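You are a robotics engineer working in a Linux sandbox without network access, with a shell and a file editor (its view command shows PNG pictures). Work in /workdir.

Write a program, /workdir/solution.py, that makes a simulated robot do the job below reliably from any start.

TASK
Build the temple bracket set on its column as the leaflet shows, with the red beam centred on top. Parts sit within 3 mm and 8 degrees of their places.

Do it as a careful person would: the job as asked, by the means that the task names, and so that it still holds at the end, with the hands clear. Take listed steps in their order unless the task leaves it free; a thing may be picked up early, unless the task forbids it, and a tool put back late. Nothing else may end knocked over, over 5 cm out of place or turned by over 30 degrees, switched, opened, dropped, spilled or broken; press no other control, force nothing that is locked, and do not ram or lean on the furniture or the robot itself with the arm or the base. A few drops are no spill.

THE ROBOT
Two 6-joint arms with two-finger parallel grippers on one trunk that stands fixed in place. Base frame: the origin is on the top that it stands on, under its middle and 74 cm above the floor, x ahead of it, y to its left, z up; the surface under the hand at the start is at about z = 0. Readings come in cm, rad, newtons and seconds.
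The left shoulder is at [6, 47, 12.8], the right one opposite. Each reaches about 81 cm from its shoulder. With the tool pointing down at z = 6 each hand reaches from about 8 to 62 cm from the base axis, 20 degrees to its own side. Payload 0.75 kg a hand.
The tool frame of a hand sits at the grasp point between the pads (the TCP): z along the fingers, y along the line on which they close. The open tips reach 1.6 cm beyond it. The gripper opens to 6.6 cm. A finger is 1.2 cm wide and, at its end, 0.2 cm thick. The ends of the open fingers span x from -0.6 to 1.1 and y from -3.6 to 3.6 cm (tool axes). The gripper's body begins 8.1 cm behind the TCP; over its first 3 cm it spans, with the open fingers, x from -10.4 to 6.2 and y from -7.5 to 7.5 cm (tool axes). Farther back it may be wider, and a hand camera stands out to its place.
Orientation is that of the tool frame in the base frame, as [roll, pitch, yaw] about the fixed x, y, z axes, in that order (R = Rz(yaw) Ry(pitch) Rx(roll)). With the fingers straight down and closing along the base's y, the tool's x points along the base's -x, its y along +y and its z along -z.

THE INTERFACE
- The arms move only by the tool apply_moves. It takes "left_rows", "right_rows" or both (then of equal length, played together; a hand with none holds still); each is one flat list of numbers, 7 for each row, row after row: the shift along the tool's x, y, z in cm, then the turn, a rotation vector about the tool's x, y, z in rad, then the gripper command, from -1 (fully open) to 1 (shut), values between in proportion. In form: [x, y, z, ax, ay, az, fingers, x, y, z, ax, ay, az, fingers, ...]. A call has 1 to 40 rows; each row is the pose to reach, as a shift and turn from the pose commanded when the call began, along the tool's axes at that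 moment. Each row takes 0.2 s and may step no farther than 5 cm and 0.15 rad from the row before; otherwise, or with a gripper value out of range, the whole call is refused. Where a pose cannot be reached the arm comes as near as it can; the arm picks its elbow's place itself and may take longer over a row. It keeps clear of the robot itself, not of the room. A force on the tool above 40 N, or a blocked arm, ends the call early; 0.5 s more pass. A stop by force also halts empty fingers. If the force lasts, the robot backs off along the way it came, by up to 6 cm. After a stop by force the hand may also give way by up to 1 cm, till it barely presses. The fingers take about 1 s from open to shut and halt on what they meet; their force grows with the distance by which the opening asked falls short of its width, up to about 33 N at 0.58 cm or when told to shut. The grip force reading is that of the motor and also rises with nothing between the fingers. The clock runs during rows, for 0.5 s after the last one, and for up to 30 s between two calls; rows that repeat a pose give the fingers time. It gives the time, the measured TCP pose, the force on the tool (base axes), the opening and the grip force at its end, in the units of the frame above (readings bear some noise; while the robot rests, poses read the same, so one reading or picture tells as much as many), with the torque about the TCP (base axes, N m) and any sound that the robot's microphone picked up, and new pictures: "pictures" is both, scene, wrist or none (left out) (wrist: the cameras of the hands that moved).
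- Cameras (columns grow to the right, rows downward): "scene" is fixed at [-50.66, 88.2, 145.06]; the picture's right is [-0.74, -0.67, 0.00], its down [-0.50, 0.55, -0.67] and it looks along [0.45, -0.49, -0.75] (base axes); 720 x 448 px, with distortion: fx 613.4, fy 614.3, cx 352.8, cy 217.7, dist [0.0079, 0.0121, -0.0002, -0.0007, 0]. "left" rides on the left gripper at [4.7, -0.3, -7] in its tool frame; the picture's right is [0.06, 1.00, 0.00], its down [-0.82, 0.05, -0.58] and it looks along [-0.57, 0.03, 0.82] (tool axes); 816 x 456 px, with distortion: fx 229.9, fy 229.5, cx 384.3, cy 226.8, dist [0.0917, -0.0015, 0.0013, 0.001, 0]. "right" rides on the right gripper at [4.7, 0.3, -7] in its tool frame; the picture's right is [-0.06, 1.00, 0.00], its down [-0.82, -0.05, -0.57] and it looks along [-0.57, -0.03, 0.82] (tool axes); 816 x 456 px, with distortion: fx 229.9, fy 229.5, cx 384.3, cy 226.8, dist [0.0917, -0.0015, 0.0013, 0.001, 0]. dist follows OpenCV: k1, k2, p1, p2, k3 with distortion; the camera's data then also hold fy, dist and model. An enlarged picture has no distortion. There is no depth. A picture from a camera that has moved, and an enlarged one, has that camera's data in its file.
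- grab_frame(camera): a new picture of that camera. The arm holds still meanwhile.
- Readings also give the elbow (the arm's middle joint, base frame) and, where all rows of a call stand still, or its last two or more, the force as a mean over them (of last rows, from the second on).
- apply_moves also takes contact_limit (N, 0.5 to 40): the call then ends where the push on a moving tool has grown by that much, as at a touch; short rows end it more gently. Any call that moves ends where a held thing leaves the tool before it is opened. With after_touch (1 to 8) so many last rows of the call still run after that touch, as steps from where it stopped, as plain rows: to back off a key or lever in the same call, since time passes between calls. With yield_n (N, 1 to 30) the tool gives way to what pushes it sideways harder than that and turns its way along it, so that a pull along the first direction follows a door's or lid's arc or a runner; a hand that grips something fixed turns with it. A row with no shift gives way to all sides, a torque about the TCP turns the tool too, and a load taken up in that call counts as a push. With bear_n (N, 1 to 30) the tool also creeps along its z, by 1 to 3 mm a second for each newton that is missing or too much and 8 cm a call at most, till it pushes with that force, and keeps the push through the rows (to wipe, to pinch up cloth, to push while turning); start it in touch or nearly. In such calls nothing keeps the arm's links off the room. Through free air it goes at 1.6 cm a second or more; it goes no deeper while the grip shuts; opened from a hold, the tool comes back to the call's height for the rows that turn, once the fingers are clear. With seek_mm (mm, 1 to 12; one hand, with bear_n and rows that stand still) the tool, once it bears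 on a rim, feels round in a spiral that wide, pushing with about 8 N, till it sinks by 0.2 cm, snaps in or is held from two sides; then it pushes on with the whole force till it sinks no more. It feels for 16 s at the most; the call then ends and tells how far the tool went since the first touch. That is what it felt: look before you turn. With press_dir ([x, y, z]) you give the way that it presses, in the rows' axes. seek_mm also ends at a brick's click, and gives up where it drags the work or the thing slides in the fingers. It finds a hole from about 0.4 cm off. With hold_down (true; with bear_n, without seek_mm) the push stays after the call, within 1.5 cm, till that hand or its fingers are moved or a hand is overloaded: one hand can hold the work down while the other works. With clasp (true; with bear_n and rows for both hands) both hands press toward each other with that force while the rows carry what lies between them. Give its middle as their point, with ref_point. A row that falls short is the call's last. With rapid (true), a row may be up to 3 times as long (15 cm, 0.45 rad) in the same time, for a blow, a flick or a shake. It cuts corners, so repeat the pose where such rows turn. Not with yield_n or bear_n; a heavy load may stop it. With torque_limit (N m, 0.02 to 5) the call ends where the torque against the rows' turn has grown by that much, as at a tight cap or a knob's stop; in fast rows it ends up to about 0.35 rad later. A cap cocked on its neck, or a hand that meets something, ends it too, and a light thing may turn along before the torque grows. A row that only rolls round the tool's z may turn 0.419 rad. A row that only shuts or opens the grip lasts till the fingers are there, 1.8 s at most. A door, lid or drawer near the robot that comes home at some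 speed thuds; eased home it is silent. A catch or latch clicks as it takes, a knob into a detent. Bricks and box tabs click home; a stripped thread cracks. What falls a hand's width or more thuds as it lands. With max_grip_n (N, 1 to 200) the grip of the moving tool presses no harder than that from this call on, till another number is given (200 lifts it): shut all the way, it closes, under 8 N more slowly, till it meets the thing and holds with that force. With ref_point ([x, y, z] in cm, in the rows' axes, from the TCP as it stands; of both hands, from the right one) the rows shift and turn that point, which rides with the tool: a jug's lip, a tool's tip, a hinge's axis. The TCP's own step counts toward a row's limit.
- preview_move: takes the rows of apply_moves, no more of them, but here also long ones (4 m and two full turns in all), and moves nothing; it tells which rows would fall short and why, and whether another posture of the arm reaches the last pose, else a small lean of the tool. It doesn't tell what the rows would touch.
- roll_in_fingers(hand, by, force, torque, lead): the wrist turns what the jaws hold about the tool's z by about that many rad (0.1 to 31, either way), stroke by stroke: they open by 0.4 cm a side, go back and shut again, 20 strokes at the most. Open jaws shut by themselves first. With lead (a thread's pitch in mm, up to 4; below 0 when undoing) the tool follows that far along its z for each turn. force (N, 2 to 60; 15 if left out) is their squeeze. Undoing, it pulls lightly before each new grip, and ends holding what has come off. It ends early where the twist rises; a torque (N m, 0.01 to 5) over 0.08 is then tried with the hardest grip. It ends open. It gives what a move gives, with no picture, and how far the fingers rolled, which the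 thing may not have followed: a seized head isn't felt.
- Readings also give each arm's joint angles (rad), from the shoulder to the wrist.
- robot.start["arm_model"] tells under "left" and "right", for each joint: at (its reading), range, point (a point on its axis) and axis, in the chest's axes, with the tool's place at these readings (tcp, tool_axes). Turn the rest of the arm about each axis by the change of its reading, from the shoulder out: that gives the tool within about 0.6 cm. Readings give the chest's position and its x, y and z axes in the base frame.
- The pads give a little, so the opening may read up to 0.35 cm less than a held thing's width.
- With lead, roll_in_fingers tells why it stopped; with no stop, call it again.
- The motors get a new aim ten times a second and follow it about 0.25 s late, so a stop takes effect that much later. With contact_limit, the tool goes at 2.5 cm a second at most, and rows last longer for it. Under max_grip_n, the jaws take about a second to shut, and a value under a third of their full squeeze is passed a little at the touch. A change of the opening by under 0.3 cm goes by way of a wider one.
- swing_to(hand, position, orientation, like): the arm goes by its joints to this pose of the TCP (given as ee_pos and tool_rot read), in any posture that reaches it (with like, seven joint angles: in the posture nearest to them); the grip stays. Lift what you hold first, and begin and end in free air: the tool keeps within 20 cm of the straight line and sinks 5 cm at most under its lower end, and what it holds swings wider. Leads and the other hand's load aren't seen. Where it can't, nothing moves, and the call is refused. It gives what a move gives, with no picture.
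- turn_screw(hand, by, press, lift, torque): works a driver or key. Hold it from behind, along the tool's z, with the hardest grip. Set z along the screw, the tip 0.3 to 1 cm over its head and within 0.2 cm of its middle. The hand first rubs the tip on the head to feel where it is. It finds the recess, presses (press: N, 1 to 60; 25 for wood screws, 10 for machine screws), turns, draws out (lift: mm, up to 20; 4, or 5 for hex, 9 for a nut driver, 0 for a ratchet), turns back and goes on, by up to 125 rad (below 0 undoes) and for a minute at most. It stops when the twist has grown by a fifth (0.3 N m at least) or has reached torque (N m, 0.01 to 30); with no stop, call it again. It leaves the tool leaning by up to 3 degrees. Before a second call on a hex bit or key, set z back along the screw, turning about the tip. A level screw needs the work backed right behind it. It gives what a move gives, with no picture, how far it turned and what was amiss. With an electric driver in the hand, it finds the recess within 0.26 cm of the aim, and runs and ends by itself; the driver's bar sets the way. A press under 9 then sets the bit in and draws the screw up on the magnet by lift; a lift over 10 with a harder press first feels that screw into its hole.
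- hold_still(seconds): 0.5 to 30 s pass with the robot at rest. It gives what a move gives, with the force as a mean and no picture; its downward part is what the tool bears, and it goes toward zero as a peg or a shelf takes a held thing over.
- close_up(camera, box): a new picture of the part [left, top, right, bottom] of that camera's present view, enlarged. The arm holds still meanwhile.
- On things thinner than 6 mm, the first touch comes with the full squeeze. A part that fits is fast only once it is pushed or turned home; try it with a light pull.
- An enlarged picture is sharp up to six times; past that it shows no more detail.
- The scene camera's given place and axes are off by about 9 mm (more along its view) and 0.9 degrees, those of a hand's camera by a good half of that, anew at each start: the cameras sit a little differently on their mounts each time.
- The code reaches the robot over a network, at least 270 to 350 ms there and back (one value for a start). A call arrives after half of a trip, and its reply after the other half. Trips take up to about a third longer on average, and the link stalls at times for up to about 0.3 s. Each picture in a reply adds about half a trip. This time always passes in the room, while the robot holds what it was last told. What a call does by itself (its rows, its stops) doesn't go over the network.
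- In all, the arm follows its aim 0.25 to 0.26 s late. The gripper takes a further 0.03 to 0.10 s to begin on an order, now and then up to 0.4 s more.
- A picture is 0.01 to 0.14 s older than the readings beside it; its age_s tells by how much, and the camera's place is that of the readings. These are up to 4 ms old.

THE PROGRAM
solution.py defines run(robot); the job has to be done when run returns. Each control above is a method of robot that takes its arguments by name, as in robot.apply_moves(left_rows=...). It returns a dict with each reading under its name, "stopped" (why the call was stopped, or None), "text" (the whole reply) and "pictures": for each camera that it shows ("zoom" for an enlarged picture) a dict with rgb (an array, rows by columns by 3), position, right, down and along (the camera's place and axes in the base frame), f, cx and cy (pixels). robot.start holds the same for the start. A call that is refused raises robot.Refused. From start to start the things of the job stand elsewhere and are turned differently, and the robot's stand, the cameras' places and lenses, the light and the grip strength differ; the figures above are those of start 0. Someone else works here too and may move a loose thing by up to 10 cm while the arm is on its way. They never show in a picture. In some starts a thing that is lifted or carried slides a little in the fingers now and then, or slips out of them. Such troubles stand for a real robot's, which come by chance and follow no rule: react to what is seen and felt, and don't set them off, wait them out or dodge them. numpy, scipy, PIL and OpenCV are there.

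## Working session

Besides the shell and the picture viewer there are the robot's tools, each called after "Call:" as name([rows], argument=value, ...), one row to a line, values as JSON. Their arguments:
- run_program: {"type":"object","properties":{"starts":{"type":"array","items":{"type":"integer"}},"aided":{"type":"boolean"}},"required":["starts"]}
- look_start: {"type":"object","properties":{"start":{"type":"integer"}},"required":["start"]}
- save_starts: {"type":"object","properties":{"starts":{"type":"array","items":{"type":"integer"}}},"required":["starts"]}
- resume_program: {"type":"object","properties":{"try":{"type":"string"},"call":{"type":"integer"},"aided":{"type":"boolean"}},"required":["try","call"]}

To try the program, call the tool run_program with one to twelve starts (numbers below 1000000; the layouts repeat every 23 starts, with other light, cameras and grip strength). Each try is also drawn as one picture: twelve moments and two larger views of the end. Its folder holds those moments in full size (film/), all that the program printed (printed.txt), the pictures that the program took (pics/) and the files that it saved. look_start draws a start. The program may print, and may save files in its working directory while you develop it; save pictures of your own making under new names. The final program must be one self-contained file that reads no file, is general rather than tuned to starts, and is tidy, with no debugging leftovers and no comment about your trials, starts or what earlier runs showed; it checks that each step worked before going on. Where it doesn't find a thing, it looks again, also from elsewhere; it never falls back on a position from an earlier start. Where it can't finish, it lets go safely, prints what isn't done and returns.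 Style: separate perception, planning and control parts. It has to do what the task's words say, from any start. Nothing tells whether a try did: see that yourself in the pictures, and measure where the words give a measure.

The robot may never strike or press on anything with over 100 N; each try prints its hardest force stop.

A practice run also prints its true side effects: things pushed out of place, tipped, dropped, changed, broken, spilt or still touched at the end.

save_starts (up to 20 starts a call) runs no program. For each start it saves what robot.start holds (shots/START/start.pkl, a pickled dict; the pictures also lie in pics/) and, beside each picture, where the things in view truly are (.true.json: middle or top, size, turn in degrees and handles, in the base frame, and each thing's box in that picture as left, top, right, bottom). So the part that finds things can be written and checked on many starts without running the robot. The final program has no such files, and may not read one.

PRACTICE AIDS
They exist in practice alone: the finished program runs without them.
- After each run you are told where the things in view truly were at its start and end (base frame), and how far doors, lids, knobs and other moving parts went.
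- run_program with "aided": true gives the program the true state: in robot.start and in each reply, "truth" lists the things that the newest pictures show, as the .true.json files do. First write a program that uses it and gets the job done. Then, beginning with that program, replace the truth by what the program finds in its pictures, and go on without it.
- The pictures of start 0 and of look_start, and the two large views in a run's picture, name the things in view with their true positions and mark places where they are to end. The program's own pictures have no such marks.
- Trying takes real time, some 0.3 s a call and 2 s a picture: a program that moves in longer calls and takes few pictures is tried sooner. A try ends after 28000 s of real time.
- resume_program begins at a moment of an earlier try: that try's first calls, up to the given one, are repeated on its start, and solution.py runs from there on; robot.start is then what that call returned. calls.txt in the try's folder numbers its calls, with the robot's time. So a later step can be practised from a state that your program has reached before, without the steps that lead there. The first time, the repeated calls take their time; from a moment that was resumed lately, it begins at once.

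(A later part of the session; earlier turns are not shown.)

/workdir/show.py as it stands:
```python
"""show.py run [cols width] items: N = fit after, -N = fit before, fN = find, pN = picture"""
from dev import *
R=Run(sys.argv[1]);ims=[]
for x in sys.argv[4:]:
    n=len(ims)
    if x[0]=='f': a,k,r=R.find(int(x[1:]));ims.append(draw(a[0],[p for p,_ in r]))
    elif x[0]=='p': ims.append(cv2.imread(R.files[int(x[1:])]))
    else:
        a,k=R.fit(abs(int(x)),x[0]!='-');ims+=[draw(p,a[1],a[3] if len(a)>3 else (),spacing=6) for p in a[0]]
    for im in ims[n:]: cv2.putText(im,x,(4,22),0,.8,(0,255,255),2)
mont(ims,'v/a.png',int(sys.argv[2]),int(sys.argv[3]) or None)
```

```bash
cd /workdir; cut -c1-200 runs/010_start2/log.txt | grep -v '^ *[0-9.]* c[0-9]*  fit' | head -120
```

```text
   1.4 c4  find0 p 2 sb 0.98 (48.5 -50.6 8 t0); sb 0.82 (46.7 -62.2 66 t0); rb 0.81 (29.0 -60.4 17 t0); sb 0.73 (42.2 -51.8 153 t0); sb 0.63 (27.6 -34.6 135 t0); lba 0.42 (62.2 -46.8 135 t0)
   1.4 c5  find1 p 3 sb 1.00 (46.7 -62.1 67 t0); sb 0.97 (48.5 -50.5 5 t0); c 0.93 (40.3 -32.6 89 t0); lba 0.90 (51.3 -27.4 75 t0); lb 0.89 (26.6 -21.4 16 t0); sb 0.88 (40.0 -20.3 24 t0); lra 0.85 (14
   1.4 c6  find2 p 4 sb 0.98 (40.0 -20.2 27 t0); sba 0.96 (32.7 8.1 41 t0); c 0.95 (40.3 -32.6 94 t0); lba 0.90 (51.3 -27.4 75 t0); lb 0.90 (26.5 -21.4 16 t0); lra 0.89 (53.3 6.5 67 t0); lra 0.82 (14.
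   1.4 c7  find3 p 5 sba 0.94 (32.7 8.1 41 t0); lra 0.87 (53.3 6.5 67 t0); sb 0.57 (29.4 19.3 120 t0); lb 0.48 (39.0 22.3 -0 t0)
   1.4 c8 room [[44.5, -80.3], [57.5, -31.5], [77.0, 0.0]] 3
  12.2 c10  find4 p 7 sb 0.98 (38.9 -20.6 -161 t1); sb 0.98 (45.1 -50.9 -177 t2); c 0.93 (38.2 -32.5 89 t2); lba 0.89 (48.8 -28.6 70 t3); sb 0.51 (26.7 -18.9 112 t1)
  12.2 c11 room [[44.5, -80.1], [55.4, -30.5], [74.9, 0.0]] 3
  19.0 c14  find5 p 9 sba 0.97 (31.1 7.6 44 t1); sb 0.61 (34.0 46.0 123 t1); sb 0.60 (27.6 18.9 43 t2); lb 0.54 (36.9 21.7 3 t3); lb 0.43 (36.2 36.4 9 t4)
  22.8 c16  find6 p 10 lra 0.97 (50.9 6.8 66 t1); sba 0.95 (31.0 9.1 40 t1); lb 0.65 (38.2 21.6 -2 t6); lb 0.58 (38.5 28.4 -2 t2); sb 0.49 (43.2 22.8 89 t5); sb 0.45 (29.1 20.4 137 t1)
  26.4 c18  find7 p 11 lra 0.97 (50.9 7.1 67 t1); lb 0.91 (41.2 22.2 -0 t4)
  30.1 c20  find8 p 12 sba 0.99 (30.7 8.6 41 t1); sb 0.58 (41.7 20.2 92 t2); lb 0.50 (37.2 21.6 -1 t3); sb 0.43 (27.8 19.4 103 t2)
  37.3 c23  find9 p 13 sb 1.00 (39.6 -20.1 24 t2); lb 0.98 (26.4 -21.6 17 t1); lra 0.82 (13.8 -14.6 72 t3); sba 0.77 (31.1 6.6 42 t1)
  41.1 c25  find10 p 14 sb 1.00 (37.6 -19.7 24 t1); lba 0.98 (48.5 -26.5 75 t0); lra 0.95 (50.2 6.6 68 t2)
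  44.7 c27  find11 p 15 sb 1.00 (25.8 -34.3 161 t4); sb 0.98 (37.9 -19.5 27 t4); sb 0.96 (40.6 -50.5 155 t1); sb 0.94 (16.7 -33.1 169 t1); lb 0.93 (24.9 -21.2 17 t1); sra 0.84 (13.7 -10.4 72 t1); c 0.
  44.7 c27 TAKE right lb [ 24.9 -21.3   0. ] cost 0.0 lean 0 roll 0 at [0.  0.  1.6] spot None
  49.5 c29  find12 p 16 lb 0.98 (24.8 -21.3 16 t1)
  51.8 c31    sight True tool [-0.00 0.08 -2.68|0.4 0.4 0.3] err [-0.38 0.26 -0.04|1.8 0.7 3.5]
  53.8 c33    sight True tool [-0.02 -0.01 -0.25|0.1 -0.0 0.2] err [-0.36 0.30 -0.01|1.8 0.8 3.4]
  59.7 c37   opening 5.64
  59.7 c37 INSERT 1 right
  62.8 c39    off [0.32 -0.61 5.34|0.1 1.7 -0.0] err [0.42 0.47 -0.28|0.5 0.4 4.2] slip [-0.01 0.01 0.03|-0.3 -0.1 0.1]
  65.0 c41    off [0.05 0.01 2.09|0.3 -0.0 0.1] err [0.40 0.51 -0.24|0.4 0.5 4.2] slip [-0.01 0.00 0.04|-0.3 -0.0 0.1]
  66.8 c43    off [-0.04 0.05 1.67|1.2 0.2 0.0] err [0.39 0.50 -0.25|0.3 0.6 4.2] slip [-0.01 0.00 0.03|-0.2 -0.1 0.1]
  68.3 c45    off [0.03 -0.17 1.23|1.2 0.2 0.0] err [0.38 0.51 -0.26|0.3 0.7 4.2] slip [-0.01 0.00 0.03|-0.3 -0.2 0.1]
  70.1 c47    off [-0.06 0.10 1.21|2.0 0.4 0.1] err [0.32 0.49 -0.25|0.2 0.8 4.2] slip [-0.01 0.00 0.03|-0.2 -0.2 0.0]
  71.7 c49    off [0.02 -0.03 1.26|1.5 0.4 0.0] err [0.38 0.49 -0.26|0.2 0.6 4.2] slip [-0.01 0.00 0.03|-0.2 -0.2 0.0]
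  73.6 c50 SETBACK the large block does not go in
  73.6 c50 INSERT 1 right
  74.9 c52    off [0.07 0.03 5.10|-0.5 0.1 -0.1] err [0.41 0.56 -0.21|0.3 0.3 4.2] slip [-0.01 0.01 0.04|-0.3 0.0 0.1]
  76.9 c54    off [0.04 -0.03 2.31|-0.1 -0.2 -0.1] err [0.39 0.55 -0.22|0.2 0.5 4.2] slip [-0.01 0.00 0.04|-0.3 -0.0 0.1]
  78.4 c56    off [-0.06 0.01 1.52|1.2 0.6 -0.0] err [0.41 0.53 -0.21|0.0 0.5 4.2] slip [-0.01 0.00 0.03|-0.2 -0.2 0.1]
  80.0 c58    off [-0.06 0.06 1.05|1.9 1.0 0.1] err [0.37 0.54 -0.22|0.0 0.6 4.2] slip [-0.01 0.01 0.03|-0.3 -0.2 0.1]
  81.8 c60    off [-0.02 0.03 1.27|1.6 0.7 0.4] err [0.38 0.55 -0.22|0.0 0.6 4.2] slip [-0.01 0.00 0.03|-0.3 -0.2 0.1]
  83.5 c62    off [0.02 -0.02 1.02|1.8 0.9 0.0] err [0.36 0.55 -0.24|0.0 0.6 4.2] slip [-0.01 0.00 0.03|-0.2 -0.2 0.1]
  85.1 c64    off [0.03 -0.04 0.98|1.5 -0.4 0.3] err [0.37 0.56 -0.24|0.1 0.6 4.2] slip [-0.01 -0.04 -0.04|1.1 0.3 -0.2]
  86.7 c66    off [0.17 -0.09 0.70|-2.6 -0.8 0.5] err [0.34 0.56 -0.27|0.1 0.7 4.2] slip [0.13 -0.05 -0.13|1.5 5.1 -0.3]
  88.2 c68    off [0.17 -0.11 0.28|-2.0 -0.5 0.4] err [0.35 0.55 -0.28|0.1 0.7 4.2] slip [0.14 -0.05 -0.13|1.5 5.2 -0.3]
  89.8 c70    off [0.17 -0.10 0.21|-1.9 -0.5 0.4] err [0.35 0.53 -0.28|0.0 0.7 4.2] slip [0.14 -0.05 -0.13|1.5 5.2 -0.3]
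  91.4 c72    off [0.17 -0.10 0.14|-1.5 -0.5 0.2] err [0.35 0.53 -0.31|0.1 0.7 4.2] slip [0.14 -0.05 -0.13|1.5 5.3 -0.3]
  95.8 c76    off [0.15 -0.10 -0.22|1.0 1.4 2.3] err [0.36 0.56 -0.23|0.3 0.5 4.1]
  95.8 c76 INSPECT 1 True
  95.8 c76 TAKE right sra [ 13.9 -10.4  -0. ] cost 0.0 lean 0 roll 0 at [4.  0.  1.7] spot None
 100.4 c78  find13 p 37 sra 0.73 (14.2 -10.3 71 t2)
 102.8 c80    sight True tool [-0.15 -0.13 -2.46|-0.4 1.1 0.2] err [-0.55 0.29 -0.00|2.0 0.9 3.7]
 104.8 c82    sight True tool [-0.05 -0.24 -0.20|-0.2 -0.8 0.2] err [-0.56 0.27 0.00|2.8 1.0 3.5]
 111.0 c86   opening 1.74
 111.0 c86 INSERT 2 right
 114.0 c88    off [0.16 0.40 5.72|-0.3 -4.3 0.4] err [0.22 0.09 0.10|3.4 0.3 4.1] slip [-0.00 -0.01 0.01|0.3 -0.0 -0.0]
 116.2 c90    off [0.13 0.13 2.51|-0.2 0.4 -0.2] err [0.12 0.27 -0.04|2.6 0.4 4.1] slip [-0.00 -0.01 0.02|0.2 -0.1 -0.0]
 117.7 c92    off [-0.01 -0.04 1.83|0.7 1.2 -0.2] err [0.12 0.29 -0.02|2.4 0.4 4.1] slip [-0.01 0.01 0.01|-0.1 -0.1 0.0]
 119.5 c94    off [-0.02 0.05 1.18|0.2 1.0 0.3] err [0.10 0.33 0.03|2.2 0.4 4.1] slip [0.00 0.01 0.00|-0.1 0.0 0.1]
 121.2 c96    off [-0.01 0.05 0.64|0.8 1.3 0.1] err [0.09 0.37 -0.02|2.1 0.6 4.1] slip [0.02 0.02 -0.02|-0.2 -0.1 0.1]
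 123.0 c98    off [0.02 0.02 0.13|-0.3 0.6 0.0] err [0.09 0.35 0.01|2.0 0.6 4.2] slip [0.02 0.02 -0.03|-0.1 0.0 0.1]
 128.3 c102    off [0.13 0.05 0.02|1.6 -2.0 0.8] err [0.11 0.16 0.09|3.3 0.3 4.4]
 128.3 c102 INSPECT 2 True
 128.3 c102 TAKE right sba [30.7  7.9  0. ] cost 0.5 lean 10 roll 0 at [-4.   0.   1.7] spot None
 133.6 c104  find14 p 47 
 133.6 c104 SETBACK the short black arm is not where it was
 140.9 c106  find15 p 48 sb 0.86 (45.0 -61.4 38 t0); sb 0.78 (40.1 -51.3 153 t0); sb 0.76 (30.3 -74.0 104 t0); sb 0.69 (46.1 -49.9 30 t0); rb 0.58 (24.0 -60.9 17 t0)
 140.9 c107  find16 p 49 sb 0.92 (38.0 -19.8 24 t0); sb 0.92 (45.1 -61.3 37 t0); lba 0.86 (49.2 -26.9 75 t0); sb 0.79 (45.8 -50.1 34 t0); sb 0.79 (40.2 -51.3 153 t0); rb 0.58 (15.9 -62.9 14 t0); sb 0.
 140.9 c108  find17 p 50 sba 0.96 (30.7 8.6 41 t0); sb 0.95 (38.0 -19.8 25 t0); lra 0.90 (51.3 7.0 67 t0); sb 0.55 (25.6 -34.1 129 t0); sb 0.53 (27.0 19.9 100 t0); sb 0.51 (47.2 17.8 155 t0)
 140.9 c109  find18 p 51 sba 0.96 (30.7 8.5 41 t0); lra 0.90 (51.3 7.0 67 t0); sb 0.66 (26.9 20.6 93 t0); sb 0.59 (36.1 25.9 -101 t0); sb 0.45 (47.0 18.0 156 t0); sb 0.45 (36.0 21.0 179 t0)
 148.4 c111  find19 p 52 sba 0.97 (30.8 8.7 42 t1); lb 0.61 (37.5 22.3 1 t2); sb 0.59 (27.6 20.2 39 t1); lb 0.43 (37.1 37.2 9 t1); sb 0.42 (35.2 46.6 45 t2)
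 152.2 c113  find20 p 53 lra 0.96 (51.0 6.8 67 t0); sba 0.91 (31.1 8.7 41 t1); lb 0.67 (38.0 21.4 -1 t4); lb 0.64 (38.1 28.1 -0 t4); lb 0.49 (42.9 42.4 60 t0); sb 0.47 (37.0 26.2 89 t4); sb 0.47 (42.9
 155.7 c115  find21 p 54 lra 0.98 (51.1 6.9 67 t1); lb 0.93 (41.2 22.0 -0 t4)
 159.2 c117  find22 p 55 sba 0.99 (31.0 8.7 41 t0); sb 0.48 (36.2 20.3 88 t4); sb 0.46 (41.1 20.3 89 t4); sb 0.42 (27.7 19.4 117 t0)
 166.2 c120  find23 p 56 sb 1.00 (38.2 -19.7 24 t1); lba 0.57 (26.9 4.4 41 t2)
 169.3 c122  find24 p 57 sb 1.00 (38.2 -19.9 24 t2); lba 0.96 (49.1 -26.6 75 t1); lra 0.95 (51.0 6.6 68 t2)
 172.8 c124  find25 p 58 sb 1.00 (25.9 -34.4 160 t4); sb 1.00 (38.3 -19.7 25 t4); sb 0.98 (16.8 -33.0 167 t1); sb 0.95 (40.5 -50.7 154 t1)
 175.9 c126  find26 p 59 sb 1.00 (46.4 -49.4 7 t0); lba 0.96 (48.7 -26.9 75 t0); sb 0.94 (38.0 -19.8 24 t1)
 179.2 c128  find27 p 60 sb 1.00 (39.8 -50.9 154 t6); lba 0.99 (48.5 -27.7 75 t4); sb 0.96 (46.0 -49.6 6 t4); sb 0.96 (44.3 -60.9 68 t0)
 182.6 c130  find28 p 61 rb 1.00 (27.2 -59.7 18 t1); sb 1.00 (40.0 -50.7 155 t2); sb 1.00 (25.5 -34.3 160 t1); sb 0.96 (46.2 -49.7 4 t4)
 182.6 c130 TAKE right sba [31.1  8.7  0. ] cost 0.6 lean 10 roll 0 at [-4.   0.   1.7] spot None
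 191.0 c132  find29 p 62 sba 0.82 (30.6 7.9 41 t3)
 193.6 c134    sight True tool [0.21 0.01 -2.26|-0.2 -0.6 0.3] err [-0.23 1.29 0.16|0.8 1.2 3.3]
 195.6 c136    sight True tool [0.08 0.07 -0.36|-0.3 0.4 0.1] err [-0.28 1.35 0.23|1.0 0.9 3.2]
 197.1 c138    sight True tool [-0.06 0.03 0.09|-0.4 0.1 -0.1] err [-0.28 1.41 0.24|1.1 0.8 3.4]
 203.4 c142   opening 1.74
 203.4 c142 INSERT 3 right
 206.7 c144    off [-0.19 -0.04 5.77|0.9 -1.5 -0.3] err [0.20 0.24 -0.11|1.0 -0.0 4.5] slip [-0.01 0.02 0.01|0.4 0.6 0.6]
 208.9 c146    off [-0.05 0.15 2.62|0.6 -0.2 -0.3] err [0.22 0.35 -0.07|1.1 -0.1 4.6] slip [-0.01 0.02 0.02|0.4 0.4 0.6]
 210.5 c148    off [-0.02 0.12 1.92|0.0 0.7 0.3] err [0.22 0.36 -0.09|1.1 -0.1 4.6] slip [-0.01 0.01 0.01|0.5 0.4 0.6]
 212.1 c150    off [-0.02 0.08 1.89|-0.1 0.7 0.1] err [0.23 0.37 -0.04|1.1 -0.2 4.7] slip [-0.01 0.01 0.01|0.5 0.5 0.6]
 213.6 c152    off [-0.03 0.05 1.76|-0.1 0.9 -0.1] err [0.21 0.38 -0.05|1.2 -0.2 4.7] slip [-0.01 0.01 0.01|0.5 0.5 0.6]
 215.2 c154    off [-0.02 -0.02 1.29|-0.6 1.3 -0.2] err [0.21 0.38 -0.05|1.2 -0.3 4.7] slip [-0.00 0.02 0.01|0.4 0.5 0.5]
 217.0 c156    off [-0.03 -0.04 0.52|-0.0 0.9 -0.1] err [0.20 0.38 -0.05|1.3 -0.3 4.7] slip [-0.00 0.01 0.01|0.5 0.3 0.6]
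 218.8 c158    off [-0.00 0.01 0.17|-0.4 0.9 0.9] err [0.21 0.39 -0.06|1.2 -0.4 4.7] slip [0.00 0.02 -0.00|0.4 0.6 0.5]
 223.4 c162    off [0.11 0.00 0.21|-0.3 -2.2 -0.0] err [0.17 0.36 -0.06|1.3 -0.5 4.8]
 223.4 c162 INSPECT 3 True
 223.4 c162 TAKE right sb [ 44.5 -61.1   0. ] cost 0.0 lean 0 roll 0 at [0.  0.  1.6] spot None
 228.6 c164  find30 p 75 sb 0.94 (44.6 -60.6 68 t1); sb 0.90 (46.2 -49.0 7 t1); sb 0.81 (40.0 -50.3 155 t1)
 230.9 c166    sight True tool [-0.06 0.21 -2.58|-0.2 -0.3 -0.3] err [0.08 -0.39 -0.21|1.0 -0.3 4.0]
 232.8 c168    sight True tool [-0.04 0.05 -0.23|0.0 0.3 0.1] err [0.10 -0.43 -0.15|0.7 -0.3 4.0]
 239.3 c172   opening 3.07
 239.3 c172 INSERT 4 right
 243.4 c174    off [-0.17 0.03 4.79|0.6 0.6 0.0] err [0.18 0.38 -0.02|1.8 -0.2 4.9] slip [0.07 0.01 0.02|-0.8 0.0 0.3]
 245.6 c176    off [0.05 0.14 1.63|0.2 0.1 0.1] err [0.24 0.33 -0.14|1.9 -0.1 4.8] slip [0.07 0.02 0.03|-0.9 -0.0 0.2]
 247.2 c178    off [-0.08 0.04 1.10|0.4 -0.2 0.4] err [0.25 0.36 -0.12|1.9 -0.4 4.9] slip [0.07 0.02 0.02|-0.9 0.1 0.2]
 248.8 c180    off [-0.05 -0.02 1.03|0.6 -0.2 -0.4] err [0.24 0.34 -0.11|1.9 -0.6 4.8] slip [0.07 0.02 0.02|-0.9 0.1 0.2]
 250.3 c182    off [0.06 0.08 0.49|1.3 -1.2 0.2] err [0.20 0.38 -0.10|2.0 -0.4 4.9] slip [0.06 0.01 0.04|-0.8 0.1 0.2]
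 251.9 c184    off [0.04 -0.03 0.12|1.7 -2.1 -0.1] err [0.19 0.36 -0.10|1.9 -0.1 4.9] slip [0.06 0.01 0.03|-0.8 0.1 0.2]
 256.6 c188    off [0.07 -0.15 0.02|-2.8 0.9 -0.7] err [0.14 0.34 -0.06|1.9 -0.2 4.9]
 256.6 c188 INSPECT 4 True
 263.0 c189 END cpu 33
```

View /workdir/runs/010_start2/film.png

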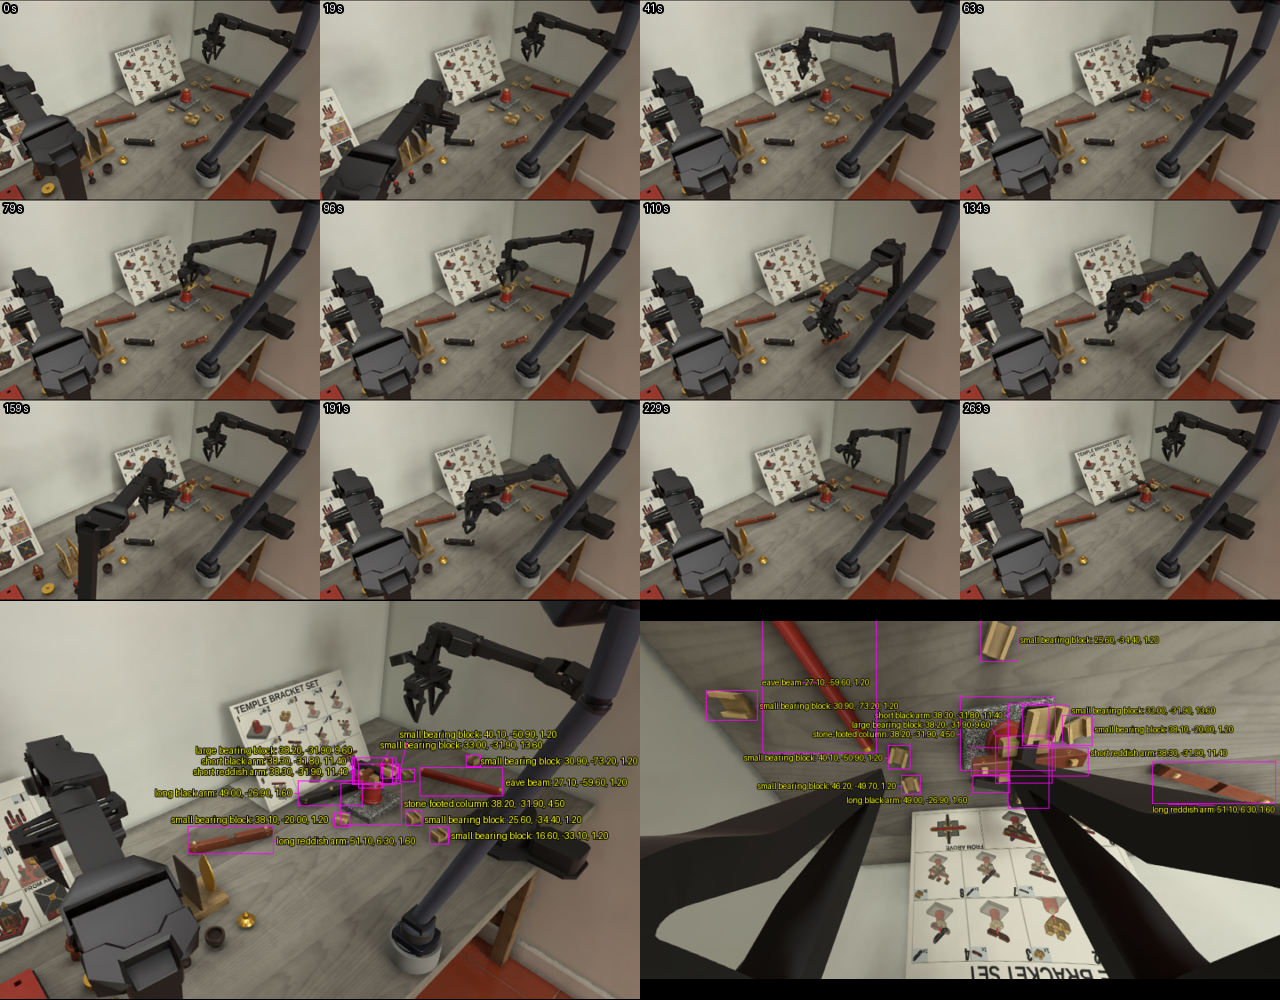

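```bash
cd /workdir && cut -c1-170 runs/010_start13/log.txt | head -150
```

```text
   1.3 c2  fit0 p 0 x 44:1.00 x 44:1.00 0.4s
   4.0 c4  fit1 p 1 x 44:1.00 x 43:1.00 0.4s
   4.0 c5  find0 p 2 sb 0.96 (26.5 -39.5 -175 t0); rb 0.91 (43.4 -49.3 107 t0); sb 0.88 (34.0 -42.8 149 t0)
   4.0 c6  find1 p 3 sb 1.00 (31.8 -32.4 36 t0); lba 0.95 (33.4 -13.8 103 t0); sb 0.94 (42.5 -11.8 44 t0); rb 0.93 (43.4 -49.4 107 t0); c 0.92 (17.5 -9.1 151 t0); sb 0.90
   4.0 c7  find2 p 4 sb 1.00 (31.8 -32.4 36 t0); sb 0.98 (42.6 -11.8 44 t0); sb 0.98 (24.7 -25.2 69 t0); lra 0.97 (47.8 21.1 121 t0); c 0.96 (17.5 -9.1 153 t0); lba 0.93 
   4.0 c8  find3 p 5 lra 0.96 (47.8 21.1 121 t0); lb 0.93 (13.9 6.9 7 t0); sra 0.81 (28.2 11.1 119 t0); sb 0.72 (27.1 33.6 57 t0); lb 0.51 (39.8 36.0 -0 t0); sb 0.47 (35.
   4.0 c9 room [[44.5, -66.6], [52.8, -19.5], [72.3, 0.0]] 3
  15.2 c11  find4 p 7 lb 0.99 (16.7 8.6 0 t1); lba 0.91 (33.5 -13.7 97 t2); c 0.90 (18.5 -7.2 148 t2)
  15.2 c11  fit2 p 7 lb 53:0.98 lba 79:0.90 c 102:0.86 0.1s
  15.2 c12 room [[44.5, -66.0], [53.6, -18.5], [73.1, 0.0]] 3
  23.6 c15  find5 p 9 sra 0.98 (29.3 11.3 116 t3); sba 0.92 (10.7 22.7 173 t4); lb 0.77 (15.1 8.1 4 t2); sb 0.63 (38.8 34.3 88 t5)
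  23.6 c15  fit3 p 9 sra 76:0.99 sba 89:0.92 lb 16:1.00 sb 33:0.61 0.0s
  23.6 c15 TAKE right lb [14.5  8.3  0. ] cost 0.3 lean 0 roll 0 at [0.  0.  1.6] spot None
  32.1 c18  find6 p 10 lb 0.99 (14.3 8.0 7 t2)
  32.1 c18  fit4 p 10 lb 128:0.99 0.0s
  34.7 c20  fit5 p 11 lb 182:0.98 0.0s
  34.7 c20    sight True tool [-0.22 -0.02 -2.18|-0.3 0.3 -0.1] err [-0.01 0.22 -0.51|-1.0 -0.4 6.4]
  36.7 c22  fit6 p 12 lb 214:0.97 0.0s
  36.7 c22    sight True tool [-0.11 -0.18 -0.29|-0.3 -0.3 -0.0] err [0.02 0.17 -0.54|-1.2 -0.4 6.4]
  43.2 c26   opening 5.64
  43.2 c26 INSERT 1 right
  48.2 c28  fit7 p 13 lb 221:0.84 0.0s
  48.2 c28  fit8 p 13 c 25:0.92 lb 220:0.92 0.0s
  48.2 c28    off [-0.62 0.06 5.13|-0.9 -1.4 -0.2] err [0.60 -0.31 -0.57|-0.7 1.8 6.3] slip [-0.00 -0.02 0.00|0.7 0.0 0.1]
  50.5 c30  fit9 p 14 c 29:0.93 lb 222:0.93 0.0s
  50.5 c30    off [0.02 0.03 2.15|-0.2 -0.7 -0.0] err [0.60 -0.33 -0.60|-0.5 2.2 6.3] slip [-0.00 -0.02 0.00|0.7 -0.0 0.1]
  52.2 c32  fit10 p 15 c 30:0.97 lb 222:0.92 0.0s
  52.2 c32    off [0.04 0.07 1.40|0.6 -0.6 0.0] err [0.60 -0.31 -0.61|-0.4 2.3 6.3] slip [-0.00 -0.02 0.00|0.7 -0.0 0.1]
  53.8 c34  fit11 p 16 c 29:0.93 lb 221:0.90 0.0s
  53.8 c34    off [-0.10 0.02 1.33|0.5 -0.4 0.1] err [0.59 -0.33 -0.61|-0.4 2.4 6.3] slip [-0.00 -0.02 0.00|0.7 -0.0 0.1]
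  55.5 c36  fit12 p 17 c 29:0.97 lb 222:0.91 0.0s
  55.5 c36    off [-0.05 0.01 1.37|0.5 -0.5 0.1] err [0.60 -0.33 -0.62|-0.4 2.5 6.3] slip [-0.00 -0.02 0.00|0.7 -0.0 0.1]
  57.5 c38  fit13 p 18 c 30:0.90 lb 221:0.89 0.0s
  57.5 c38    off [0.12 -0.06 1.11|0.5 -0.9 -0.0] err [0.63 -0.37 -0.64|-0.5 2.5 6.3] slip [-0.00 -0.02 0.00|0.7 -0.0 0.1]
  59.3 c40  fit14 p 19 c 29:0.93 lb 222:0.91 0.0s
  59.3 c40    off [-0.08 0.07 1.25|0.6 -0.4 -0.1] err [0.65 -0.34 -0.64|-0.3 2.5 6.3] slip [-0.00 -0.02 0.00|0.7 -0.0 0.1]
  61.0 c42  fit15 p 20 c 29:0.97 lb 222:0.91 0.0s
  61.0 c42    off [0.08 -0.02 1.59|-0.1 -0.7 -0.1] err [0.64 -0.36 -0.63|-0.3 2.7 6.3] slip [-0.00 -0.02 0.00|0.7 -0.0 0.1]
  63.0 c43 SETBACK the large block does not go in
  63.0 c43 INSERT 1 right
  64.3 c45  fit16 p 21 lb 221:0.82 0.0s
  64.3 c45  fit17 p 21 c 28:0.96 lb 220:0.91 0.0s
  64.3 c45    off [-0.13 0.06 5.11|0.4 -0.1 -0.1] err [0.71 -0.41 -0.59|-0.4 2.4 6.3] slip [-0.00 -0.02 0.00|0.7 -0.0 0.1]
  66.9 c47  fit18 p 22 c 29:0.93 lb 222:0.91 0.0s
  66.9 c47    off [-0.00 -0.11 2.28|-0.2 -0.2 0.2] err [0.76 -0.41 -0.60|-0.3 2.5 6.3] slip [-0.00 -0.02 0.01|0.7 -0.0 0.1]
  68.6 c49  fit19 p 23 c 27:0.96 lb 222:0.90 0.0s
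  68.6 c49    off [-0.00 0.07 1.53|0.9 -0.0 0.1] err [0.68 -0.43 -0.60|-0.3 2.9 6.3] slip [-0.00 -0.02 0.00|0.7 -0.1 0.1]
  70.2 c51  fit20 p 24 c 32:0.94 lb 222:0.90 0.0s
  70.2 c51    off [0.02 -0.10 1.37|0.7 -0.1 0.0] err [0.69 -0.38 -0.61|-0.1 2.9 6.3] slip [-0.00 -0.02 0.00|0.7 -0.0 0.1]
  72.1 c53  fit21 p 25 c 28:0.96 lb 221:0.92 0.0s
  72.1 c53    off [-0.06 0.27 1.37|1.6 0.1 -0.0] err [0.69 -0.39 -0.61|-0.0 3.0 6.3] slip [-0.00 -0.02 0.00|0.7 -0.0 0.1]
  73.7 c55  fit22 p 26 c 28:0.96 lb 222:0.89 0.0s
  73.7 c55    off [-0.01 -0.01 1.49|0.9 -0.2 -0.1] err [0.71 -0.35 -0.61|0.1 3.0 6.3] slip [-0.00 -0.02 0.00|0.7 -0.0 0.1]
  75.6 c57  fit23 p 27 c 29:0.93 lb 220:0.89 0.0s
  75.6 c57    off [-0.00 0.08 0.92|1.6 -0.1 0.1] err [0.71 -0.41 -0.62|0.0 3.1 6.3] slip [-0.00 -0.02 0.00|0.7 -0.0 0.1]
  77.2 c59  fit24 p 28 c 30:0.93 lb 213:0.89 0.0s
  77.2 c59    off [0.01 -0.07 0.82|1.4 3.5 0.1] err [0.71 -0.40 -0.62|0.1 3.2 6.3] slip [0.10 -0.01 -0.04|0.7 3.8 0.2]
  78.8 c61  fit25 p 29 c 31:0.94 lb 209:0.87 0.0s
  78.8 c61    off [0.01 -0.06 0.80|1.5 4.5 -0.2] err [0.72 -0.42 -0.62|0.1 3.3 6.3] slip [0.13 -0.01 -0.06|0.7 4.8 0.2]
  80.7 c63  fit26 p 30 c 40:0.97 lb 212:0.56 0.2s
  80.7 c63    off [0.30 -0.02 0.53|3.0 1.8 0.4] err [0.72 -0.36 -0.58|0.3 3.5 6.3] slip [0.03 -0.00 0.12|0.2 4.9 0.0]
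  82.6 c65  fit27 p 31 c 41:0.98 lb 214:0.56 0.2s
  82.6 c65    off [0.29 -0.02 0.51|3.0 1.8 0.2] err [0.75 -0.38 -0.56|0.3 3.6 6.3] slip [0.02 -0.00 0.14|0.3 5.1 0.0]
  84.4 c67  fit28 p 32 c 44:0.98 lb 214:0.38 0.2s
  84.4 c67    off [0.34 0.05 0.53|4.2 0.0 -0.1] err [0.78 -0.41 -0.54|0.3 3.9 6.3] slip [-0.08 0.06 0.10|-0.7 3.5 0.3]
  84.4 c67 SETBACK the large block and its seat do not show clearly
  84.4 c67 INSERT 1 right
  86.7 c69  fit29 p 33 lb 208:0.42 0.0s
  86.7 c69  fit30 p 33 lb 191:0.78 0.3s
  86.7 c69  fit31 p 33 c 33:0.91 lb 191:0.91 0.0s
  86.7 c69    off [-0.79 -0.19 5.03|-0.3 14.6 0.1] err [0.71 -0.27 -0.54|-0.5 2.7 6.3] slip [0.01 -0.00 -0.00|0.0 0.1 -0.0]
  89.1 c71  fit32 p 34 c 55:0.89 lb 192:0.90 0.0s
  89.1 c71    off [0.24 -0.32 2.14|-1.6 0.0 -0.0] err [0.40 -0.11 -0.65|0.8 2.2 6.4] slip [0.00 -0.01 -0.00|0.1 -0.1 -0.1]
  91.1 c73  fit33 p 35 c 51:0.94 lb 194:0.93 0.0s
  91.1 c73    off [-0.15 0.20 1.57|-0.2 1.0 0.1] err [0.44 -0.20 -0.67|0.5 2.0 6.4] slip [0.00 -0.01 0.00|0.1 -0.0 -0.1]
  92.7 c75  fit34 p 36 c 56:0.89 lb 192:0.94 0.0s
  92.7 c75    off [0.05 -0.14 1.53|-1.1 0.2 0.1] err [0.45 -0.15 -0.68|0.8 1.8 6.4] slip [0.00 -0.00 -0.00|0.1 -0.1 -0.1]
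  94.4 c77  fit35 p 37 c 56:0.91 lb 192:0.93 0.0s
  94.4 c77    off [-0.05 0.17 1.48|-0.3 0.3 -0.3] err [0.42 -0.24 -0.67|0.5 1.8 6.5] slip [0.00 -0.01 0.00|0.1 -0.0 -0.1]
  96.0 c79  fit36 p 38 c 53:0.89 lb 193:0.94 0.0s
  96.0 c79    off [0.05 -0.07 1.41|-1.1 0.1 -0.1] err [0.41 -0.18 -0.69|0.7 1.7 6.4] slip [0.00 -0.00 -0.00|0.1 -0.1 -0.1]
  97.7 c81  fit37 p 39 c 52:0.92 lb 192:0.92 0.0s
  97.7 c81    off [-0.03 0.09 1.29|-1.0 0.2 -0.1] err [0.38 -0.24 -0.67|0.6 1.6 6.4] slip [0.01 -0.01 -0.00|0.1 -0.0 -0.1]
  99.4 c83  fit38 p 40 c 56:0.95 lb 192:0.93 0.0s
  99.4 c83    off [0.11 -0.05 1.41|-1.5 -0.2 0.0] err [0.38 -0.17 -0.67|0.9 1.6 6.5] slip [0.00 -0.01 -0.00|0.1 -0.1 -0.1]
 101.0 c85  fit39 p 41 c 54:0.87 lb 192:0.92 0.0s
 101.0 c85    off [-0.06 0.16 1.46|-1.1 -0.2 -0.4] err [0.39 -0.22 -0.69|0.9 1.6 6.5] slip [0.01 -0.00 -0.00|0.1 -0.0 -0.1]
 102.7 c87  fit40 p 42 c 54:0.91 lb 192:0.92 0.0s
 102.7 c87    off [-0.06 0.16 1.47|-1.2 -0.2 -0.4] err [0.39 -0.21 -0.69|1.0 1.5 6.5] slip [0.01 -0.01 -0.00|0.1 -0.0 -0.1]
 104.3 c89  fit41 p 43 c 56:0.91 lb 193:0.95 0.0s
 104.3 c89    off [0.08 0.01 1.50|-1.6 -0.8 -0.2] err [0.39 -0.21 -0.71|1.1 1.5 6.5] slip [0.00 -0.00 -0.00|0.0 -0.1 -0.1]
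 106.0 c91  fit42 p 44 c 54:0.89 lb 193:0.93 0.0s
 106.0 c91    off [-0.05 -0.00 1.49|-1.7 -0.4 -0.1] err [0.40 -0.22 -0.69|0.9 1.3 6.4] slip [0.00 -0.00 -0.00|0.1 -0.1 -0.1]
 107.8 c93  fit43 p 45 c 57:0.93 lb 192:0.93 0.0s
 107.8 c93    off [0.08 0.06 0.93|-1.3 -0.6 -0.0] err [0.33 -0.23 -0.69|1.0 1.3 6.4] slip [0.01 -0.01 0.00|0.1 -0.0 -0.1]
 109.4 c95  fit44 p 46 c 60:0.95 lb 194:0.92 0.0s
 109.4 c95    off [0.04 -0.06 0.89|-1.5 0.6 -0.5] err [0.33 -0.23 -0.68|1.0 1.2 6.5] slip [0.02 -0.00 -0.02|0.1 0.9 -0.0]
 111.1 c97  fit45 p 47 c 56:0.43 lb 183:0.81 0.2s
 111.1 c97    off [-0.04 0.04 0.70|-0.3 5.6 -0.3] err [0.39 -0.31 -0.64|0.2 0.8 6.5] slip [0.06 0.01 -0.04|-0.5 5.1 0.3]
 113.6 c99  fit46 p 48 c 65:0.94 lb 184:0.82 0.1s
 113.6 c99    off [-0.00 -0.04 0.13|0.8 1.8 -0.2] err [0.26 -0.09 -0.61|0.9 1.0 6.5] slip [0.07 0.01 -0.06|-0.4 5.2 0.4]
 118.3 c103  fit47 p 49 c 43:0.98 lb 168:1.00 0.0s
 118.3 c103    off [-0.14 -0.01 -0.18|0.1 -0.9 0.4] err [0.31 -0.09 -0.47|0.6 0.8 6.5]
 118.3 c103 INSPECT 1 True
 118.3 c103 TAKE right sra [28.7 12.1 -0. ] cost 1.7 lean 20 roll 0 at [-4.   0.   1.7] spot None
 125.7 c105  find7 p 50 sra 0.78 (28.5 11.5 120 t4)
 125.7 c105  fit48 p 50 sra 98:0.93 0.0s
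 128.1 c107  fit49 p 51 sra 151:0.00 0.1s
 128.1 c107    sight False tool [0.84 -0.08 -2.39|-0.3 -0.4 0.0] err [0.37 -0.46 -0.36|3.0 0.8 5.0]
 128.1 c107 SETBACK the short reddish arm does not show under the hand
 130.6 c108 TAKE left sra [28.7 12.1 -0. ] cost 3.1 lean -30 roll 0 at [-4.   0.   1.7] spot None
 137.6 c111  find8 p 52 sra 0.90 (35.9 7.7 115 t2)
 137.6 c111  fit50 p 52 sra 119:0.93 0.0s
 137.6 c111 SETBACK the short reddish arm has moved
 137.6 c111 TAKE right sra [35.7  7.3 -0. ] cost 3.4 lean 30 roll 0 at [-4.   0.   1.7] spot None
 145.0 c114  find9 p 53 
 145.0 c114 SETBACK the short reddish arm is not where it was
 149.2 c116  find10 p 54 sb 0.95 (26.9 -38.2 6 t0); rb 0.91 (43.9 -48.1 107 t0); sb 0.82 (34.5 -41.5 149 t0)
 149.2 c117  find11 p 55 sb 1.00 (25.2 -23.9 70 t0); sb 0.97 (32.3 -31.1 36 t0); sb 0.96 (43.0 -10.5 43 t0); rb 0.96 (43.9 -48.1 107 t0); sb 0.95 (26.9 -38.2 5 t0); sb 0.
 149.2 c118  find12 p 56 sb 1.00 (32.3 -31.1 35 t0); lba 0.95 (33.9 -12.5 102 t0); sb 0.93 (43.1 -10.5 44 t0); sb 0.91 (25.2 -24.0 70 t0); sra 0.85 (36.5 8.0 116 t0); sb 
 149.2 c119  find13 p 57 lra 0.98 (48.3 22.4 121 t0); sra 0.88 (36.5 8.0 116 t0); sb 0.79 (27.6 35.1 97 t0); sb 0.49 (36.3 35.9 90 t0)
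 157.1 c121  find14 p 58 sba 0.95 (9.6 22.9 175 t3); sra 0.84 (36.5 7.4 115 t1); lb 0.64 (37.8 36.5 -1 t5); sb 0.52 (39.9 40.1 29 t1)
 157.1 c121  fit51 p 58 sba 88:0.94 sra 62:0.84 lb 60:0.63 0.1s
 157.1 c121 TAKE right sra [36.5  8.   0. ] cost 2.8 lean 30 roll 0 at [-4.   0.   1.7] spot None
 164.6 c124  find15 p 59 sra 0.88 (49.9 18.2 120 t2)
 164.6 c124  fit52 p 59 sra 67:0.87 0.0s
 164.6 c124 SETBACK the short reddish arm has moved
 168.8 c125 END cpu 18
```

```bash
cd /workdir && python3 show.py 010_start13 2 816 10 24 26 47 f7 49 f9 f15
```

```text
(no output)
```

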